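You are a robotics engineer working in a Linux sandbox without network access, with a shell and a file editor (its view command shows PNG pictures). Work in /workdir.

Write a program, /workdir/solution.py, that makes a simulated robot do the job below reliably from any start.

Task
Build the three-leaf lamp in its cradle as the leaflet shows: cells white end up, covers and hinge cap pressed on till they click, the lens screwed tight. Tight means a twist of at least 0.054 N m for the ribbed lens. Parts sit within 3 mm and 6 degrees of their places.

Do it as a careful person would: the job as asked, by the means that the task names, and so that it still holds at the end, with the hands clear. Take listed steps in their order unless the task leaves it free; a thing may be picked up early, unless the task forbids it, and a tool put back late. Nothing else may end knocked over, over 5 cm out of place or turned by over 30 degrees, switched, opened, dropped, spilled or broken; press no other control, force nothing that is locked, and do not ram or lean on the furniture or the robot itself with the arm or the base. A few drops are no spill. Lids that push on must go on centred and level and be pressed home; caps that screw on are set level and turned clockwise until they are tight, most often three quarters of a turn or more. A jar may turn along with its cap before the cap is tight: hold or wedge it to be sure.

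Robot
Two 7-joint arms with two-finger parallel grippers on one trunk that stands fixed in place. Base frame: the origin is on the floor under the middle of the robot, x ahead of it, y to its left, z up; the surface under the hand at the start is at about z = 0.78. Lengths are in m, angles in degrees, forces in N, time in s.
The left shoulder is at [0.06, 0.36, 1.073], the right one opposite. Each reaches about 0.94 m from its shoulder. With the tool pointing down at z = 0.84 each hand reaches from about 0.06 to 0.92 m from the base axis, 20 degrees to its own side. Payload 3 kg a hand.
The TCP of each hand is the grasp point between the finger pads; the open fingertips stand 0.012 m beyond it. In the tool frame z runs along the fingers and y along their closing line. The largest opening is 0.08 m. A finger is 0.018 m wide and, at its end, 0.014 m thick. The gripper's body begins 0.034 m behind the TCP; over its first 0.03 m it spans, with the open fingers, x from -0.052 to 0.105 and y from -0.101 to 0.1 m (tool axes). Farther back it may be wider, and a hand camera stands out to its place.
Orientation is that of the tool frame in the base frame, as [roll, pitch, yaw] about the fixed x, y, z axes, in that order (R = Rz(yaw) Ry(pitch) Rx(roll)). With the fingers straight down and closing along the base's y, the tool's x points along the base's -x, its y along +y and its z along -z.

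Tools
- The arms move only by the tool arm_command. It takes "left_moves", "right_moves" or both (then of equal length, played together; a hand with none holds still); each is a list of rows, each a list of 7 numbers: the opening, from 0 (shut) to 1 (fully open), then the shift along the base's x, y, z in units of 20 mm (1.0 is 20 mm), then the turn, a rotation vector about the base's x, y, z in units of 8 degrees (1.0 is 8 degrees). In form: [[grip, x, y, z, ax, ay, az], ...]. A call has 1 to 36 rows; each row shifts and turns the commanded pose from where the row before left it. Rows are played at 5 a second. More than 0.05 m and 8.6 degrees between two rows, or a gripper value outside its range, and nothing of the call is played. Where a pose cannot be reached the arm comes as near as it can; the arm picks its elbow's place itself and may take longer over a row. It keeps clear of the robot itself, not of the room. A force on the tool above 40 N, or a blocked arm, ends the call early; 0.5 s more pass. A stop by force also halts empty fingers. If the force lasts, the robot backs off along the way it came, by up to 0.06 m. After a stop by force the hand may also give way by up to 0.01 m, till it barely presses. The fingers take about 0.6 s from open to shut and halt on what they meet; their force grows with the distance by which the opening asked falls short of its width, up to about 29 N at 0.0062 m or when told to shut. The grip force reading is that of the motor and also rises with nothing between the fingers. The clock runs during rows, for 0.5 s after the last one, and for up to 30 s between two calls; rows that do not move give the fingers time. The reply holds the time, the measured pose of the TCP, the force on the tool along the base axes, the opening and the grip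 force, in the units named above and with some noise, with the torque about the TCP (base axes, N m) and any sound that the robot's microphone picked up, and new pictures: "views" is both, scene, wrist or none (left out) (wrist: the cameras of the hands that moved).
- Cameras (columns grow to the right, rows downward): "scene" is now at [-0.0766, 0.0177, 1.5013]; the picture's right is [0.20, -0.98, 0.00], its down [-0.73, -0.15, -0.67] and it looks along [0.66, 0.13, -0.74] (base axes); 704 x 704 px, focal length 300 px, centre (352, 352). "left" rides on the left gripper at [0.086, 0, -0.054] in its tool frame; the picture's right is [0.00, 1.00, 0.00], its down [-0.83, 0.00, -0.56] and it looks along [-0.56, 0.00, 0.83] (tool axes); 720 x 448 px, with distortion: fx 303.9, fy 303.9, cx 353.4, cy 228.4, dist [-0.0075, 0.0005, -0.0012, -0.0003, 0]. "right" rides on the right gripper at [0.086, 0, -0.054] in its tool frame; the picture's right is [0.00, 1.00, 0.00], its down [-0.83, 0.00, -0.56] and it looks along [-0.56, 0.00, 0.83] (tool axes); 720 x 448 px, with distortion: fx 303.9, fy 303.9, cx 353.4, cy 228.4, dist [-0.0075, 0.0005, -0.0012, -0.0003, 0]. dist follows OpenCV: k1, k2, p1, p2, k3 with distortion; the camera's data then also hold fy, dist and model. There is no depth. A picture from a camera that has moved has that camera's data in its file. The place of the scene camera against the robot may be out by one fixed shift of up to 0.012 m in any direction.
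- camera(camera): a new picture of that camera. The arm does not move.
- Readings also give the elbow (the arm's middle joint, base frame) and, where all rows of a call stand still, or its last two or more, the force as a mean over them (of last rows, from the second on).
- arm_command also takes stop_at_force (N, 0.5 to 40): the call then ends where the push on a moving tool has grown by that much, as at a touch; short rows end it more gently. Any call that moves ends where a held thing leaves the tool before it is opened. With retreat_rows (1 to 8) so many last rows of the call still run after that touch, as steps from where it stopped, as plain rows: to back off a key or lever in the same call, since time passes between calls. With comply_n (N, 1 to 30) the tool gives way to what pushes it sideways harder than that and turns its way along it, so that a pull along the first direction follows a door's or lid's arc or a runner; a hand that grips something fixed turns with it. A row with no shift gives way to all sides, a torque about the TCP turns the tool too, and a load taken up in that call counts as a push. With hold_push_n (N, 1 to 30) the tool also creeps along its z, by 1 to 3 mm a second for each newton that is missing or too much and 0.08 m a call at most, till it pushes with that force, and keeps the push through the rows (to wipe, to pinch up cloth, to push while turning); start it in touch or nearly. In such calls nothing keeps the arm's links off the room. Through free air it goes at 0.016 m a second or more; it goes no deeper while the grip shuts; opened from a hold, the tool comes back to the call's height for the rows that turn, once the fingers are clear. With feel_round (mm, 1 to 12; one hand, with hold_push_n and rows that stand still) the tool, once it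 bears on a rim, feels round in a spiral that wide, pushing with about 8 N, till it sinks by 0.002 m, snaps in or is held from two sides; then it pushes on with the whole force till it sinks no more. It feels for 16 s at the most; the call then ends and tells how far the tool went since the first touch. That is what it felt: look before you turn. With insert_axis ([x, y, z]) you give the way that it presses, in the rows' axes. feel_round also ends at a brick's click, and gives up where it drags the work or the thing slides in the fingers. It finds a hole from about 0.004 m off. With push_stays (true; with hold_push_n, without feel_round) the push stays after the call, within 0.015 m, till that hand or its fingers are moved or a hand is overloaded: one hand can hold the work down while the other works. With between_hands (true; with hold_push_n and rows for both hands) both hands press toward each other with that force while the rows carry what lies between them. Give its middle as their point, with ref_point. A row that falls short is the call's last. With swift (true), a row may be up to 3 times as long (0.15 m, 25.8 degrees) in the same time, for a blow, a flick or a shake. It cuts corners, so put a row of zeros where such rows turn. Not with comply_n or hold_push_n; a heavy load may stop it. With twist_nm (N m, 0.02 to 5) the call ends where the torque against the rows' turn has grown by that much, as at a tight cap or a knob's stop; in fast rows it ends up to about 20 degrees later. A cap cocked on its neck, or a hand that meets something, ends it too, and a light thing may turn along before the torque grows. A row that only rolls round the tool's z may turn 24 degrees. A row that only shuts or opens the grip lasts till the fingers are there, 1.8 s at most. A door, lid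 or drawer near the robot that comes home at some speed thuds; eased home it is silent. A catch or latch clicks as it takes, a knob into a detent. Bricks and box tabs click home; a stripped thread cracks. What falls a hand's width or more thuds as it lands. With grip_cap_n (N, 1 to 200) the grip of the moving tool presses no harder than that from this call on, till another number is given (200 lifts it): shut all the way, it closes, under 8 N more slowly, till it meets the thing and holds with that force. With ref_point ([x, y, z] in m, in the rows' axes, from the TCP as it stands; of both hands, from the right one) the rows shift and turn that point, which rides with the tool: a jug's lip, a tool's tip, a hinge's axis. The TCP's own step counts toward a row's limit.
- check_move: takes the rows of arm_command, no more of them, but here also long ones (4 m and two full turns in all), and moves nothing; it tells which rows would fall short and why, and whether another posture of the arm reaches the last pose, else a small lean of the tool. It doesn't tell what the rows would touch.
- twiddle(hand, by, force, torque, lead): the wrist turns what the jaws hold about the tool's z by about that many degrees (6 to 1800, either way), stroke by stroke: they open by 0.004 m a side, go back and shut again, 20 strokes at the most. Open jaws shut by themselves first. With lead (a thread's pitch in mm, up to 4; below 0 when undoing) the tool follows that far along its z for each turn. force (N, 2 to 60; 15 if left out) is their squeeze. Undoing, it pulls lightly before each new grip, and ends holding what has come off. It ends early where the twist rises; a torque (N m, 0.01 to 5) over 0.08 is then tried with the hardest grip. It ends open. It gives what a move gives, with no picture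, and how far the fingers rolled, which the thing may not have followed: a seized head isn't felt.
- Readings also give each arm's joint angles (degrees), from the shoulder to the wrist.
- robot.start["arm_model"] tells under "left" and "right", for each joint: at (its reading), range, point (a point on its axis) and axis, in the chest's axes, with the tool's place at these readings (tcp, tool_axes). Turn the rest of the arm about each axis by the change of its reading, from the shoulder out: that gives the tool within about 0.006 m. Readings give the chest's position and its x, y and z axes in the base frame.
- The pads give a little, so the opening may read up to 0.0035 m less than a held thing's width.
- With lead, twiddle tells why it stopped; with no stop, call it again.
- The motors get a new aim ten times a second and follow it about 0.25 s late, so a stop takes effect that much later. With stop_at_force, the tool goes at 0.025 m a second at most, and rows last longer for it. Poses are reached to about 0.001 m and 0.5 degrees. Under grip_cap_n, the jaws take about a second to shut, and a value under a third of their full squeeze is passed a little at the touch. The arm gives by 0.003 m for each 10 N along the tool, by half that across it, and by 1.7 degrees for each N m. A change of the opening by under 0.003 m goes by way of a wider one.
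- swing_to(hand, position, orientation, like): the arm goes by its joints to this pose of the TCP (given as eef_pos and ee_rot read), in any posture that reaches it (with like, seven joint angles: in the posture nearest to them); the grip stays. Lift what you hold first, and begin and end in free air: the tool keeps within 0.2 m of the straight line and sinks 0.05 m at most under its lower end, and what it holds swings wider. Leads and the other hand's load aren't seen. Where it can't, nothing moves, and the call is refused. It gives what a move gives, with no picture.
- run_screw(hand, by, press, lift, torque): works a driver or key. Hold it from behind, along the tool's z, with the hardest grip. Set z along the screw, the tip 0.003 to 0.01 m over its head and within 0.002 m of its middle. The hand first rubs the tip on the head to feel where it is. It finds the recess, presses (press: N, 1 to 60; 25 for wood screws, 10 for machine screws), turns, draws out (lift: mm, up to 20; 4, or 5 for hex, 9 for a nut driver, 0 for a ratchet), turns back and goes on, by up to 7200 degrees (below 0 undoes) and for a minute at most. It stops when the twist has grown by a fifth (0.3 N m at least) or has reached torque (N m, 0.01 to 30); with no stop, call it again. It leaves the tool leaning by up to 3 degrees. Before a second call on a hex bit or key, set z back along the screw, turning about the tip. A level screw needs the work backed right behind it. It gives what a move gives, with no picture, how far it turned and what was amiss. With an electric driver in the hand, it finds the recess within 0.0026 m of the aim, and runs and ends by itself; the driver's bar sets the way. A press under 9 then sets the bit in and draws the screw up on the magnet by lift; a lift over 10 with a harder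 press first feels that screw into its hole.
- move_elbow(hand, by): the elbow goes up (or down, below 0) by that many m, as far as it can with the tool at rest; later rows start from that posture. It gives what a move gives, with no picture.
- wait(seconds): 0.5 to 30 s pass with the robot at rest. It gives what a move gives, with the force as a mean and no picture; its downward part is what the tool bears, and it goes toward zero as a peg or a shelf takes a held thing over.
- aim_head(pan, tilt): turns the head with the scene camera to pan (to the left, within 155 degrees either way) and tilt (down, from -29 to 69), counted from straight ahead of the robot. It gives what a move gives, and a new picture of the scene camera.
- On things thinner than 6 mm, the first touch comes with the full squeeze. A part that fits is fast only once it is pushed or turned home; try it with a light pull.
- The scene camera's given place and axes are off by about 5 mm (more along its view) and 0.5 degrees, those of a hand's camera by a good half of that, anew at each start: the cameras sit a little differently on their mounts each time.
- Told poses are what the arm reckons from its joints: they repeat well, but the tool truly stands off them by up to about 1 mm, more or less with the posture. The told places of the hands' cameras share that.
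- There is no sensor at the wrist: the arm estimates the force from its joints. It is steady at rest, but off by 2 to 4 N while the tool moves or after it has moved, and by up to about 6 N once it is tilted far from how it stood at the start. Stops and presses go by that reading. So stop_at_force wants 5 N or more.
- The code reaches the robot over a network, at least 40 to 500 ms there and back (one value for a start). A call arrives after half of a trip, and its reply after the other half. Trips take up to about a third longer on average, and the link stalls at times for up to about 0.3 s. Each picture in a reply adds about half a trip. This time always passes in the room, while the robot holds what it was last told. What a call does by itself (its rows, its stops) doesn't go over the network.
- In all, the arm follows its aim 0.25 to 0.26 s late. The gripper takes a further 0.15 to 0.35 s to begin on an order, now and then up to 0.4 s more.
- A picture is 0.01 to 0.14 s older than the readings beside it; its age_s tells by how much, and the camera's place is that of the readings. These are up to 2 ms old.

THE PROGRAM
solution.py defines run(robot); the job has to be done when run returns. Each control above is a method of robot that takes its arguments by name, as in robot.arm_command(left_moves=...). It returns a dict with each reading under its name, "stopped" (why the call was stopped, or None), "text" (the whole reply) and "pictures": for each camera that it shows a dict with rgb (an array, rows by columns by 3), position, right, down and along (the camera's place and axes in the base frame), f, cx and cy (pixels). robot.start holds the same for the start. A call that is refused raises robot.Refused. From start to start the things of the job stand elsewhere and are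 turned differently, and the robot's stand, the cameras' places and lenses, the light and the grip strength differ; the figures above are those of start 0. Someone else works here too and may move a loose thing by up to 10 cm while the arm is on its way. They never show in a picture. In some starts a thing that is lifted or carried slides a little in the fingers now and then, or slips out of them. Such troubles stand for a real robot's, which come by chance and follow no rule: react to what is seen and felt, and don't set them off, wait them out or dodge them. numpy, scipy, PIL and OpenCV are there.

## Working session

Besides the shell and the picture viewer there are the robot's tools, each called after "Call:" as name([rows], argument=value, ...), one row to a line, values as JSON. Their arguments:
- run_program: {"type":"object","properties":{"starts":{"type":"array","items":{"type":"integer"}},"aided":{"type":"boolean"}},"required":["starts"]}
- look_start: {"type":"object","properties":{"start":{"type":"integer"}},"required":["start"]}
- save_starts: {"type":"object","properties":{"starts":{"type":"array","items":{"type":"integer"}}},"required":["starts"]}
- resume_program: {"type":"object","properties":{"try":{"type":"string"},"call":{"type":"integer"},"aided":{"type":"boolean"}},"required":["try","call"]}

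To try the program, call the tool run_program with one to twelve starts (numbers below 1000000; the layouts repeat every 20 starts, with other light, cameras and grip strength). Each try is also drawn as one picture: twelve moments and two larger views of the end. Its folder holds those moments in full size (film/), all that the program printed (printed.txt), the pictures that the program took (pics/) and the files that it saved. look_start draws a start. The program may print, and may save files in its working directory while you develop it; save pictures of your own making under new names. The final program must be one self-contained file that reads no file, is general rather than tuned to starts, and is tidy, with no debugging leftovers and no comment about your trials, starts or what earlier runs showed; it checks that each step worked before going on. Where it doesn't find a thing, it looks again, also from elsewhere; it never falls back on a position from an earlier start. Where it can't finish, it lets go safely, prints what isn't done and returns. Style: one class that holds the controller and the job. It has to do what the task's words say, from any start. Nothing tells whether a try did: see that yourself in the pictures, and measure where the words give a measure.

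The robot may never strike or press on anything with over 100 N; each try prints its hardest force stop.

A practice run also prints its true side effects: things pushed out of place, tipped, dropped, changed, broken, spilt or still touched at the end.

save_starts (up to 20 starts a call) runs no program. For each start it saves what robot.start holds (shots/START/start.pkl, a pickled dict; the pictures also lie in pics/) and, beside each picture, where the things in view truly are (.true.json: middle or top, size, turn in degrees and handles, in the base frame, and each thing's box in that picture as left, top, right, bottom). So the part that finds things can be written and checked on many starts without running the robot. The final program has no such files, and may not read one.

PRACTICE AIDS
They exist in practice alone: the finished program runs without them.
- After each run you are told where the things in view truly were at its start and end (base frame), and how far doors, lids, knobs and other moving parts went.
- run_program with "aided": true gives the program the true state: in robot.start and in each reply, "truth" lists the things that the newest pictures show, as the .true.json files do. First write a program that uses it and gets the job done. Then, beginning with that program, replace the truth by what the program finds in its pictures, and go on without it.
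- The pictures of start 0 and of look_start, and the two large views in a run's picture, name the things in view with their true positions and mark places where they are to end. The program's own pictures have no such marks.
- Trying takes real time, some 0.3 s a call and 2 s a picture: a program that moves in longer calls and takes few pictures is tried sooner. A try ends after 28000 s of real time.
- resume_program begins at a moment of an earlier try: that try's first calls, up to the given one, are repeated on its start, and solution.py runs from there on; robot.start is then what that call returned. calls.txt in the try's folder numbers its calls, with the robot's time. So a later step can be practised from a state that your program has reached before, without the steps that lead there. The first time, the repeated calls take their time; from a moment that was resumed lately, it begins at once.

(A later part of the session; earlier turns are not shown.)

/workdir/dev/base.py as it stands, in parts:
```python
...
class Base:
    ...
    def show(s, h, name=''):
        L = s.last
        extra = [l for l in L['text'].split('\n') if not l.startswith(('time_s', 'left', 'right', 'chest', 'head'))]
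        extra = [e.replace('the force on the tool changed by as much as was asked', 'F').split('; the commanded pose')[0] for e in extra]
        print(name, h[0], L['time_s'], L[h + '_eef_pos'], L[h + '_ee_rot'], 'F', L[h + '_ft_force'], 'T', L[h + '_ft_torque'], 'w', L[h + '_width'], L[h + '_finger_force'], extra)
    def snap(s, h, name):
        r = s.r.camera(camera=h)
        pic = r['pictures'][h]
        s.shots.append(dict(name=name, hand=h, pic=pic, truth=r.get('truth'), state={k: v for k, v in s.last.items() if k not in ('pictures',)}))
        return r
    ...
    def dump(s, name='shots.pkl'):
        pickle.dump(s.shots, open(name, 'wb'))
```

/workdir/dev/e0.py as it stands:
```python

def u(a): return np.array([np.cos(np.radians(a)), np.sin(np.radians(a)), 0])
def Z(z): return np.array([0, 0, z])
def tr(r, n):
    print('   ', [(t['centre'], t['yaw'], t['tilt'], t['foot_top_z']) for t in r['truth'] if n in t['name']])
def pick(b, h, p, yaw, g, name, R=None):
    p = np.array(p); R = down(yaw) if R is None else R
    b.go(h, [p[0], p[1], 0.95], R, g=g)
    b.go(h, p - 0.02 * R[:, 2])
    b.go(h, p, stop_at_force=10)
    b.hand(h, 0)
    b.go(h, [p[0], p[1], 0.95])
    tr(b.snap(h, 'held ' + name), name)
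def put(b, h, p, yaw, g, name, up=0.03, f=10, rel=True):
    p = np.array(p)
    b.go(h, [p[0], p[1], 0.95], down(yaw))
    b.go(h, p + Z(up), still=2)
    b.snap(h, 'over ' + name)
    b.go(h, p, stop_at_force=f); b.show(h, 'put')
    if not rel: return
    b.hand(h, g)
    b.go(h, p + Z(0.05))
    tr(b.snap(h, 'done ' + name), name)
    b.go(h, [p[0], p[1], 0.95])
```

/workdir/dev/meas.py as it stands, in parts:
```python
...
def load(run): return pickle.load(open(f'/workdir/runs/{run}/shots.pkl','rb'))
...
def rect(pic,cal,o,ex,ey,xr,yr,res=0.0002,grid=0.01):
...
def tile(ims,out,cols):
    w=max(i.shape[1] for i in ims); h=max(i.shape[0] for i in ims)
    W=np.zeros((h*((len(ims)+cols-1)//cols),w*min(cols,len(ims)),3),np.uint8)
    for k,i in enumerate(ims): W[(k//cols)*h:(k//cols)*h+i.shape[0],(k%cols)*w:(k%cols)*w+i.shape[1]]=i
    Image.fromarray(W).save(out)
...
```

Call:
resume_program(try="009_start12", call=243, aided=true)

```text
start 12: the program ran to its end; ended at 394 s after 48 calls; force stops 0; side effects: tl lens is still touched; picture: runs/010_start12/film.png
truly, at the start (base frame, m): orange hub middle [0.689, 0.21, 0.825], turned -70.0 degrees; purple cell middle [0.553, 0.245, 0.813], turned -90.0 degrees; grey leaf middle [0.515, 0.325, 0.794], turned 106.0 degrees; light strip middle [0.547, -0.205, 0.8], turned -90.0 degrees; purple cell middle [0.553, 0.2, 0.813], turned -90.0 degrees; grey leaf middle [0.625, 0.315, 0.794], turned 90.0 degrees; light strip middle [0.625, -0.205, 0.8], turned -90.0 degrees; purple cell middle [0.553, 0.155, 0.813], turned -90.0 degrees; grey leaf middle [0.814, 0.386, 0.787], turned -126.0 degrees; light strip middle [0.703, -0.205, 0.8], turned -90.0 degrees; opal cover middle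 [0.522, -0.395, 0.79], turned 178.0 degrees; opal cover middle [0.626, -0.288, 0.794], turned -179.0 degrees; opal cover middle [0.626, -0.403, 0.792], turned 119.0 degrees; orange hinge cap middle [0.693, 0.096, 0.801], turned -90.0 degrees; ribbed lens middle [0.799, -0.317, 0.793], turned -98.0 degrees; lamp cradle middle [0.622, 0.0, 0.825], turned -90.0 degrees
truly, at the end (base frame, m): orange hub middle [0.607, 0.0, 0.834], turned -89.0 degrees; grey leaf middle [0.56, 0.068, 0.863], turned 119.0 degrees; grey leaf middle [0.679, 0.0, 0.863], turned 1.0 degrees; light strip middle [0.686, 0.0, 0.862], turned 1.0 degrees; grey leaf middle [0.561, -0.07, 0.863], turned -120.0 degrees; light strip middle [0.558, 0.074, 0.862], turned -61.0 degrees; opal cover middle [0.522, -0.395, 0.79], turned 178.0 degrees; opal cover middle [0.558, -0.075, 0.872], turned -120.0 degrees; opal cover middle [0.626, -0.403, 0.792], turned 119.0 degrees; orange hinge cap middle [0.6, 0.0, 0.881], turned 0.0 degrees; ribbed lens middle [0.6, 0.0, 0.906], turned 52.0 degrees; lamp cradle middle [0.623, 0.0, 0.825], turned -90.0 degrees; beige kit board middle [0.625, 0.0, 0.796], turned -90.0 degrees; lamp leaflet middle [0.866, -0.006, 0.913], turned -88.0 degrees
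truly, parts that move: green press button slides from 0 (shut) to 5 (open) mm: -0 at the start, -0 to -0 on the way, -0 at the end
 l 327.1 [0.6932, 0.096, 0.8049] [179.9, 0.0, 90.1] F [-2.2, -2.0, 0.7] T [0.33, -0.22, 0.12] w 0.0799 0.0 []
hand l 328.8 [0.6932, 0.096, 0.8048] [179.9, 0.0, 90.1] F [-1.8, -1.9, -0.3] T [0.28, -0.25, 0.03] w 0.0533 30.0 []
    [([0.693, 0.096, 0.956], -90.0, 0, [0.943, 0.969])]
put l 350.7 [0.6018, 0.001, 0.886] [-179.7, 0.0, -180.0] F [-0.8, -2.3, 0.7] T [0.31, -0.03, -0.08] w 0.0533 29.5 ['stopped in row 2 (left hand): F']
    [([0.601, 0.001, 0.882], 0.0, 0, [0.869, 0.896])]
 l 351.6 [0.6019, 0.0008, 0.8859] [-179.8, 0.0, 179.9] F [-0.8, -1.1, 4.0] T [0.3, 0.01, -0.08] w 0.0533 29.6 []
 l 352.3 [0.6022, 0.0005, 0.8858] [-179.8, 0.0, 179.9] F [-0.9, -1.4, 8.3] T [0.38, 0.1, -0.15] w 0.0533 30.0 []
 l 353.1 [0.6023, -0.0001, 0.8856] [-179.7, 0.2, -180.0] F [0.8, -2.4, 11.4] T [0.45, 0.15, -0.12] w 0.0533 29.7 []
 l 353.9 [0.6023, 0.0003, 0.8849] [-179.8, 0.2, -180.0] F [0.0, -0.8, 12.2] T [0.43, 0.1, -0.03] w 0.0533 30.3 ['heard: snap']
hand l 355.4 [0.6022, 0.0002, 0.885] [-179.9, 0.2, 179.9] F [-0.3, -2.5, -0.3] T [0.16, 0.04, 0.0] w 0.0644 0.1 []
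    [([0.601, 0.0, 0.881], 0.0, 0, [0.868, 0.895])]
hand r 370.0 [0.7982, -0.3169, 0.7963] [-179.9, 0.2, -179.9] F [-0.3, -0.9, -0.1] T [0.07, -0.01, 0.05] w 0.05 29.9 []
    [([0.798, -0.319, 0.946], -98.0, 0, [0.933, 0.96])]
put r 393.4 [0.6001, 0.0008, 0.9084] [-179.8, 0.2, -29.9] F [0.4, 0.8, 1.3] T [-0.08, -0.15, 0.2] w 0.05 29.7 ['stopped in row 1 (right hand): F']
    [([0.6, 0.0, 0.906], 52.0, 0, [0.892, 0.919])]
```

```bash
cd /workdir && tail -1 runs/010_start12/calls.txt; cd dev; python3 -c "
from meas import *
S=load('010_start12'); C=pickle.load(open('cal12.pkl','rb'))
print([s['name'] for s in S])
def tool(s,h):
    return np.array(s['state'][h+'_eef_pos']),Rot.from_euler('xyz',s['state'][h+'_ee_rot'],degrees=True).as_matrix()
o=[]
for i,h,c in ((2,'left','right'),(3,'left','right'),(9,'right','left'),(10,'right','left')):
    p,R=tool(S[i],h); o.append(rect(S[i]['pic'],C[c],p,R[:,0],-R[:,2],(-0.048,0.048),(-0.028,0.016),0.000133,0.005))
tile(o,'../v/a.png',2)
tile([S[i]['pic']['rgb'][::-1,::-1] for i in (4,6,7,11)],'../v/b.png',2)
"; cd ..; cat > dev/e1.py <<'EOF'
def run(robot):
    b = Base(robot)
    h = 'right'
    for k in range(3):
        b.last = robot.twiddle(hand=h, by=240, force=15, torque=0.07, lead=2.0); b.show(h)
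        print({k: v for k, v in b.last.items() if not k.startswith(('left', 'right_', 'chest', 'head', 'truth', 'text'))})
        tr(b.snap(h, 'x'), 'lens'); tr(b.snap(h, 'x'), 'cap')
    b.dump()
EOF
cat dev/base.py dev/e0.py dev/e1.py > solution.py
```

```text
291 393.5 s camera
['held', 'held', 'side', 'side', 'over cap', 'x', 'x', 'lens', 'held lens', 'side', 'side', 'over lens', 'x']
```

View /workdir/v/a.png

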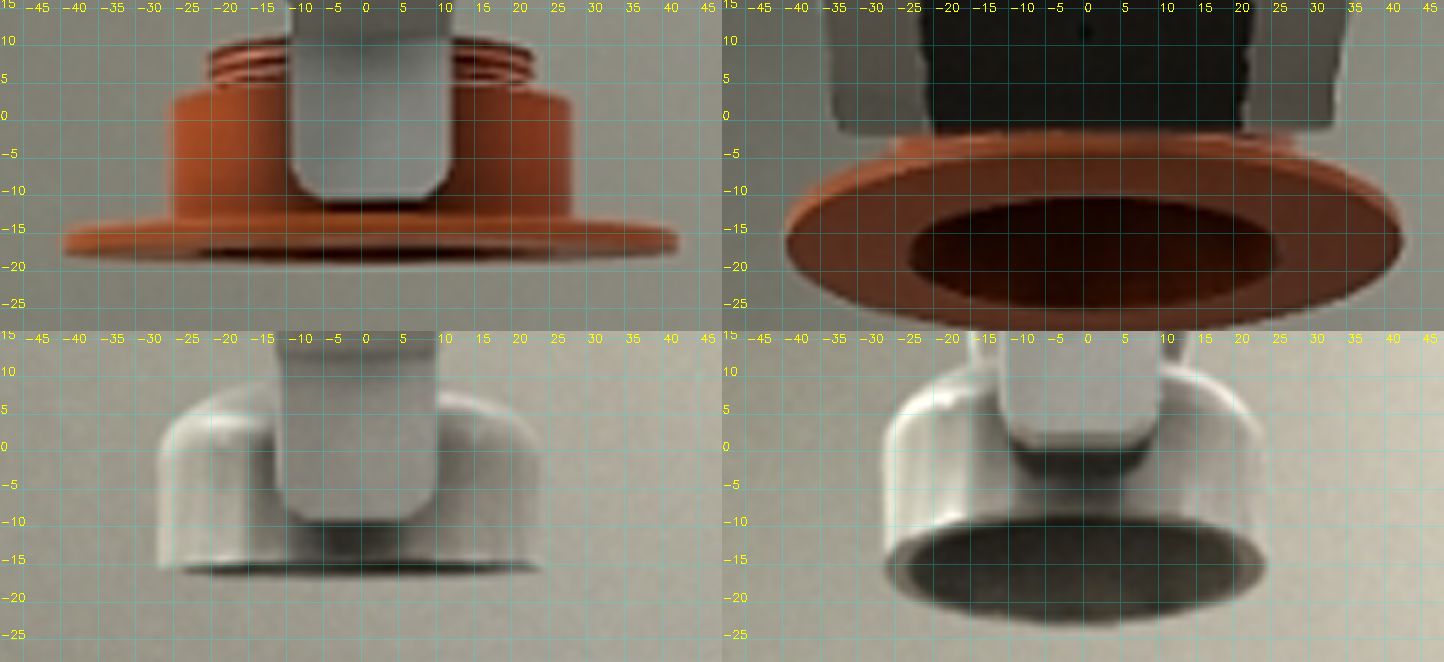

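View /workdir/v/b.png

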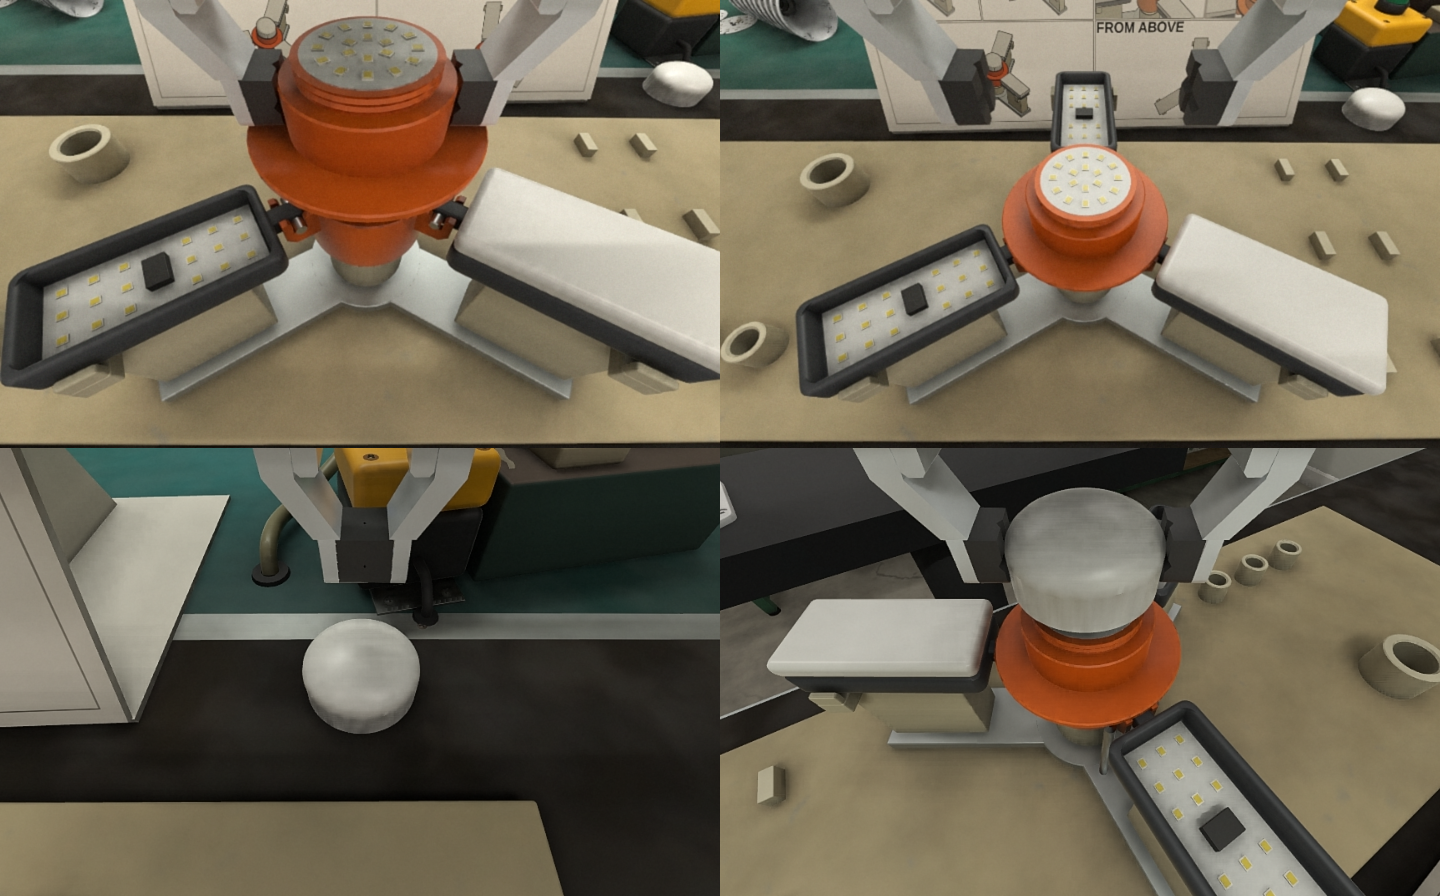

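Call:
resume_program(try="010_start12", call=291, aided=true)

```text
start 12: the program ran to its end; ended at 462 s after 9 calls; force stops 0; side effects: none; picture: runs/011_start12/film.png
truly, at the start (base frame, m): orange hub middle [0.689, 0.21, 0.825], turned -70.0 degrees; purple cell middle [0.553, 0.245, 0.813], turned -90.0 degrees; grey leaf middle [0.515, 0.325, 0.794], turned 106.0 degrees; light strip middle [0.547, -0.205, 0.8], turned -90.0 degrees; purple cell middle [0.553, 0.2, 0.813], turned -90.0 degrees; grey leaf middle [0.625, 0.315, 0.794], turned 90.0 degrees; light strip middle [0.625, -0.205, 0.8], turned -90.0 degrees; purple cell middle [0.553, 0.155, 0.813], turned -90.0 degrees; grey leaf middle [0.814, 0.386, 0.787], turned -126.0 degrees; light strip middle [0.703, -0.205, 0.8], turned -90.0 degrees; opal cover middle [0.522, -0.395, 0.79], turned 178.0 degrees; opal cover middle [0.626, -0.288, 0.794], turned -179.0 degrees; opal cover middle [0.626, -0.403, 0.792], turned 119.0 degrees; orange hinge cap middle [0.693, 0.096, 0.801], turned -90.0 degrees; ribbed lens middle [0.799, -0.317, 0.793], turned -98.0 degrees; lamp cradle middle [0.622, 0.0, 0.825], turned -90.0 degrees
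truly, at the end (base frame, m): orange hub middle [0.608, 0.0, 0.833], turned -90.0 degrees; grey leaf middle [0.561, 0.069, 0.863], turned 120.0 degrees; grey leaf middle [0.68, 0.0, 0.863], turned 1.0 degrees; light strip middle [0.686, -0.001, 0.862], turned 1.0 degrees; grey leaf middle [0.562, -0.069, 0.863], turned -119.0 degrees; light strip middle [0.558, 0.074, 0.862], turned -60.0 degrees; opal cover middle [0.522, -0.396, 0.79], turned 178.0 degrees; opal cover middle [0.558, -0.074, 0.872], turned -119.0 degrees; opal cover middle [0.626, -0.403, 0.792], turned 119.0 degrees; orange hinge cap middle [0.601, 0.0, 0.881], turned -7.0 degrees; ribbed lens middle [0.601, 0.0, 0.901], turned 49.0 degrees; lamp cradle middle [0.623, 0.0, 0.825], turned -90.0 degrees; beige kit board middle [0.625, 0.0, 0.796], turned -90.0 degrees; lamp leaflet middle [0.866, -0.006, 0.913], turned -88.0 degrees
truly, parts that move: driver board turns from 0 (shut) to 170 (open) degrees: -0 at the start, -0 to -0 on the way, -0 at the end; green press button slides from 0 (shut) to 5 (open) mm: -0 at the start, -0 to -0 on the way, -0 at the end
 r 403.0 [0.6005, 0.0011, 0.9114] [-179.8, -0.3, 90.0] F [-0.1, -0.1, -0.4] T [0.05, -0.09, 0.12] w 0.0747 0.0 ['fingers rolled: 240.0', 'strokes: 2']
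{'stopped': None, 'time_s': 403.0, 'fingers rolled': 240.0, 'strokes': 2, 'pictures': {}}
    [([0.601, 0.0, 0.904], 169.0, 0, [0.891, 0.917])]
    [([0.601, 0.0, 0.881], -7.0, 0, [0.868, 0.895])]
 r 432.9 [0.6002, 0.0009, 0.9099] [179.2, 0.1, -150.4] F [-0.7, 0.7, -0.6] T [-0.03, -0.09, 0.1] w 0.0747 0.0 ['fingers rolled: 240.0', 'strokes: 3']
{'stopped': None, 'time_s': 432.9, 'fingers rolled': 240.0, 'strokes': 3, 'pictures': {}}
    [([0.601, 0.0, 0.903], -71.0, 0, [0.89, 0.916])]
    [([0.601, 0.0, 0.881], -7.0, 0, [0.868, 0.895])]
 r 461.9 [0.6011, 0.0014, 0.9083] [178.8, 0.1, -149.8] F [0.1, 0.1, -0.7] T [0.03, 0.07, 0.11] w 0.0751 0.1 ['fingers rolled: 197.0', 'strokes: 4', 'stopped: the twist at the wrist rose to the torque asked for']
{'stopped': 'the twist at the wrist rose to the torque asked for', 'time_s': 461.9, 'fingers rolled': 197.0, 'strokes': 4, 'pictures': {}}
    [([0.601, 0.0, 0.901], 49.0, 0, [0.888, 0.914])]
    [([0.601, 0.0, 0.881], -7.0, 0, [0.868, 0.895])]
```

```bash
cd /workdir; ls; ls dev runs shots/0 shots/0/pics; cat dev/base.py dev/e0.py dev/meas.py
```

```text
dev
pics
runs
shots
solution.py
start0
v
dev:
ba.py
base.py
cal0.pkl
cal12.pkl
e0.py
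e1.py
meas.py
mont.py
sh.py

runs:
002_start0
003_start0
004_start12
005_start12
006_start12
007_start12
008_start12
009_start12
010_start12
011_start12

shots/0:
pics
start.pkl

shots/0/pics:
000_left.json
000_left.png
000_left.true.json
000_right.json
000_right.png
000_right.true.json
000_scene.json
000_scene.png
000_scene.true.json
import numpy as np, cv2, pickle, os, time
from scipy.spatial.transform import Rotation as Rot

DOWN = np.diag([-1.0, 1.0, -1.0])
def rz(a): return Rot.from_euler('z', a, degrees=True).as_matrix()
def ry(a): return Rot.from_euler('y', a, degrees=True).as_matrix()
def rx(a): return Rot.from_euler('x', a, degrees=True).as_matrix()
def down(yaw, pitch=0): return rz(yaw) @ ry(pitch) @ DOWN
CAM = np.array([0.086, 0, -0.054]); ALONG = np.array([-0.5632, 0, 0.8263])
def split(R):
    z = R[:, 2]; ax = np.cross([0, 0, -1.0], z); n = np.linalg.norm(ax)
    sw = ax / n * np.arctan2(n, -z[2]) if n > 1e-9 else np.zeros(3)
    T = Rot.from_rotvec(-sw).as_matrix() @ R @ DOWN
    return sw, np.degrees(np.arctan2(T[1, 0], T[0, 0]))
def join(sw, yaw): return Rot.from_rotvec(sw).as_matrix() @ rz(yaw) @ DOWN
def near(a, ref): return ref + (a - ref + 180) % 360 - 180

class Base:
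    def __init__(s, robot):
        s.r = robot; s.last = robot.start
        s.grip = {h: (1.0 if s.last[h + '_finger_force'] < 3 else 0.0) for h in ('left', 'right')}
        s.shots = []
        s.cmd = {h: s.pose(h) for h in ('left', 'right')}
    def pose(s, h):
        return np.array(s.last[h + '_eef_pos']), Rot.from_euler('xyz', s.last[h + '_ee_rot'], degrees=True).as_matrix()
    def rows(s, h, p0, R0, p1, R1, g, step=0.045, astep=8.0):
        q = s.last[h + '_joint angles']; sg = 1 if h == 'left' else -1
        sw0, y0 = split(R0); sw1, y1 = split(R1)
        y0 = near(y0, sg * (q[6] - q[0] - q[2]))
        az = -sg * np.degrees(np.arctan2(p1[1] - sg * 0.36, p1[0] - 0.06))
        y1 = near(y1, sg * (-45 - az))
        n = max(1, int(np.ceil(max(np.linalg.norm(p1 - p0) / step, np.hypot(y1 - y0, np.degrees(np.linalg.norm(sw1 - sw0))) / astep))))
        while True:
            Rs = [join(sw0 + (sw1 - sw0) * k / n, y0 + (y1 - y0) * k / n) for k in range(n + 1)]
            rv = [Rot.from_matrix(Rs[k + 1] @ Rs[k].T).as_rotvec(degrees=True) for k in range(n)]
            if max(np.linalg.norm(v) for v in rv) < 8.5: break
            n += 1
        return [[g, *((p1 - p0) / n / 0.02), *(v / 8)] for v in rv]
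    def go(s, h, p, R=None, g=None, step=0.045, still=1, **kw):
        p0, R0 = s.cmd[h]
        s.cmd[h] = (np.array(p, float), R0 if R is None else R)
        if g is not None: s.grip[h] = g
        rows = s.rows(h, p0, R0, np.array(p, float), R0 if R is None else R, s.grip[h], step) + [[s.grip[h], 0, 0, 0, 0, 0, 0]] * still
        rows = [[float(v) for v in r] for r in rows]
        for i in range(0, len(rows), 36):
            s.last = s.r.arm_command(**{h + '_moves': rows[i:i + 36]}, **kw)
            if s.last['stopped']: s.cmd[h] = s.pose(h); break
        if np.linalg.norm(s.pose(h)[0] - s.cmd[h][0]) > 0.02 and not kw:
            s.show(h, 'SHORT'); s.cmd[h] = s.pose(h)
        return s.last
    def hand(s, h, g, n=1, **kw):
        s.grip[h] = g
        s.last = s.r.arm_command(**{h + '_moves': [[g, 0, 0, 0, 0, 0, 0]] * n}, **kw)
        s.show(h, 'hand')
    def show(s, h, name=''):
        L = s.last
        extra = [l for l in L['text'].split('\n') if not l.startswith(('time_s', 'left', 'right', 'chest', 'head'))]
        extra = [e.replace('the force on the tool changed by as much as was asked', 'F').split('; the commanded pose')[0] for e in extra]
        print(name, h[0], L['time_s'], L[h + '_eef_pos'], L[h + '_ee_rot'], 'F', L[h + '_ft_force'], 'T', L[h + '_ft_torque'], 'w', L[h + '_width'], L[h + '_finger_force'], extra)
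    def snap(s, h, name):
        r = s.r.camera(camera=h)
        pic = r['pictures'][h]
        s.shots.append(dict(name=name, hand=h, pic=pic, truth=r.get('truth'), state={k: v for k, v in s.last.items() if k not in ('pictures',)}))
        return r
    def look(s, h, target, dist, yaw=0, pitch=0, name=''):
        R = down(yaw, pitch)
        p = np.array(target) - dist * R @ ALONG - R @ CAM
        s.go(h, p, R)
        return s.snap(h, name)
    def dump(s, name='shots.pkl'):
        pickle.dump(s.shots, open(name, 'wb'))

def u(a): return np.array([np.cos(np.radians(a)), np.sin(np.radians(a)), 0])
def Z(z): return np.array([0, 0, z])
def tr(r, n):
    print('   ', [(t['centre'], t['yaw'], t['tilt'], t['foot_top_z']) for t in r['truth'] if n in t['name']])
def pick(b, h, p, yaw, g, name, R=None):
    p = np.array(p); R = down(yaw) if R is None else R
    b.go(h, [p[0], p[1], 0.95], R, g=g)
    b.go(h, p - 0.02 * R[:, 2])
    b.go(h, p, stop_at_force=10)
    b.hand(h, 0)
    b.go(h, [p[0], p[1], 0.95])
    tr(b.snap(h, 'held ' + name), name)
def put(b, h, p, yaw, g, name, up=0.03, f=10, rel=True):
    p = np.array(p)
    b.go(h, [p[0], p[1], 0.95], down(yaw))
    b.go(h, p + Z(up), still=2)
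    b.snap(h, 'over ' + name)
    b.go(h, p, stop_at_force=f); b.show(h, 'put')
    if not rel: return
    b.hand(h, g)
    b.go(h, p + Z(0.05))
    tr(b.snap(h, 'done ' + name), name)
    b.go(h, [p[0], p[1], 0.95])
import sys,pickle,numpy as np,cv2
from scipy.spatial.transform import Rotation as Rot
from scipy.optimize import least_squares
from PIL import Image, ImageDraw
def load(run): return pickle.load(open(f'/workdir/runs/{run}/shots.pkl','rb'))
def campose(pic,cal=np.zeros(6)):
    R=np.array([pic['right'],pic['down'],pic['along']]).T
    U,_,V=np.linalg.svd(R); R=U@V
    return R@Rot.from_rotvec(cal[3:]).as_matrix(), np.array(pic['position'])+R@cal[:3]
def proj(pic,P,cal=np.zeros(6)):
    R,t=campose(pic,cal); Q=(np.atleast_2d(P)-t)@R
    x,y=Q[:,0]/Q[:,2],Q[:,1]/Q[:,2]
    k1,k2,p1,p2,k3=pic.get('dist',np.zeros(5)); r2=x*x+y*y; d=1+k1*r2+k2*r2*r2
    return np.stack([pic['f']*(x*d+2*p1*x*y+p2*(r2+2*x*x))+pic['cx'],pic.get('fy',pic['f'])*(y*d+p1*(r2+2*y*y)+2*p2*x*y)+pic['cy']],1)
def rays(pic,uv,cal=np.zeros(6)):
    K=np.array([[pic['f'],0,pic['cx']],[0,pic.get('fy',pic['f']),pic['cy']],[0,0,1.]])
    n=cv2.undistortPoints(np.array(uv,float).reshape(-1,1,2),K,np.array(pic.get('dist',np.zeros(5)),float)).reshape(-1,2)
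    R,t=campose(pic,cal); d=np.c_[n,np.ones(len(n))]@R.T
    return t,d/np.linalg.norm(d,axis=1)[:,None]
def tri(obs):
    A=np.zeros((3,3));b=np.zeros(3)
    for t,d in obs:
        M=np.eye(3)-np.outer(d,d);A+=M;b+=M@t
    return np.linalg.solve(A,b)
def rect(pic,cal,o,ex,ey,xr,yr,res=0.0002,grid=0.01):
    xs=np.arange(xr[0],xr[1],res); ys=np.arange(yr[1],yr[0],-res)
    X,Y=np.meshgrid(xs,ys); P=np.array(o)+X.reshape(-1,1)*np.array(ex)+Y.reshape(-1,1)*np.array(ey)
    uv=proj(pic,P,cal).astype(np.float32).reshape(*X.shape,2)
    im=cv2.remap(pic['rgb'],uv[...,0],uv[...,1],cv2.INTER_CUBIC)
    if grid:
        ov=im.copy()
        for g in np.arange(np.ceil(xr[0]/grid),xr[1]/grid):
            u=int(round((g*grid-xr[0])/res)); cv2.line(ov,(u,0),(u,im.shape[0]),(0,255,255),1)
        for g in np.arange(np.ceil(yr[0]/grid),yr[1]/grid):
            v=int(round((yr[1]-g*grid)/res)); cv2.line(ov,(0,v),(im.shape[1],v),(0,255,255),1)
        im=cv2.addWeighted(im,0.75,ov,0.25,0)
        for g in np.arange(np.ceil(xr[0]/grid),xr[1]/grid):
            u=int(round((g*grid-xr[0])/res)); cv2.putText(im,'%d'%round(g*grid*1000),(u+1,11),0,0.38,(255,255,0),1)
        for g in np.arange(np.ceil(yr[0]/grid),yr[1]/grid):
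            v=int(round((yr[1]-g*grid)/res)); cv2.putText(im,'%d'%round(g*grid*1000),(0,v-1),0,0.38,(255,255,0),1)
    return im
def tile(ims,out,cols):
    w=max(i.shape[1] for i in ims); h=max(i.shape[0] for i in ims)
    W=np.zeros((h*((len(ims)+cols-1)//cols),w*min(cols,len(ims)),3),np.uint8)
    for k,i in enumerate(ims): W[(k//cols)*h:(k//cols)*h+i.shape[0],(k%cols)*w:(k%cols)*w+i.shape[1]]=i
    Image.fromarray(W).save(out)
def zoom(rgb,box,k,gain=1.0,step=10):
    x0,y0,x1,y1=box
    im=cv2.resize(np.clip(rgb[y0:y1,x0:x1]*gain,0,255).astype(np.uint8),None,fx=k,fy=k,interpolation=cv2.INTER_CUBIC)
    if step:
      for x in range((x0+step-1)//step*step,x1,step):
        u=int((x-x0+.5)*k); cv2.line(im,(u,0),(u,6),(255,255,0),1); 
        if x%(2*step)==0: cv2.putText(im,str(x),(u-10,18),0,0.35,(255,255,0),1)
      for y in range((y0+step-1)//step*step,y1,step):
        v=int((y-y0+.5)*k); cv2.line(im,(0,v),(6,v),(255,255,0),1)
        if y%(2*step)==0: cv2.putText(im,str(y),(8,v+4),0,0.35,(255,255,0),1)
    return im
```

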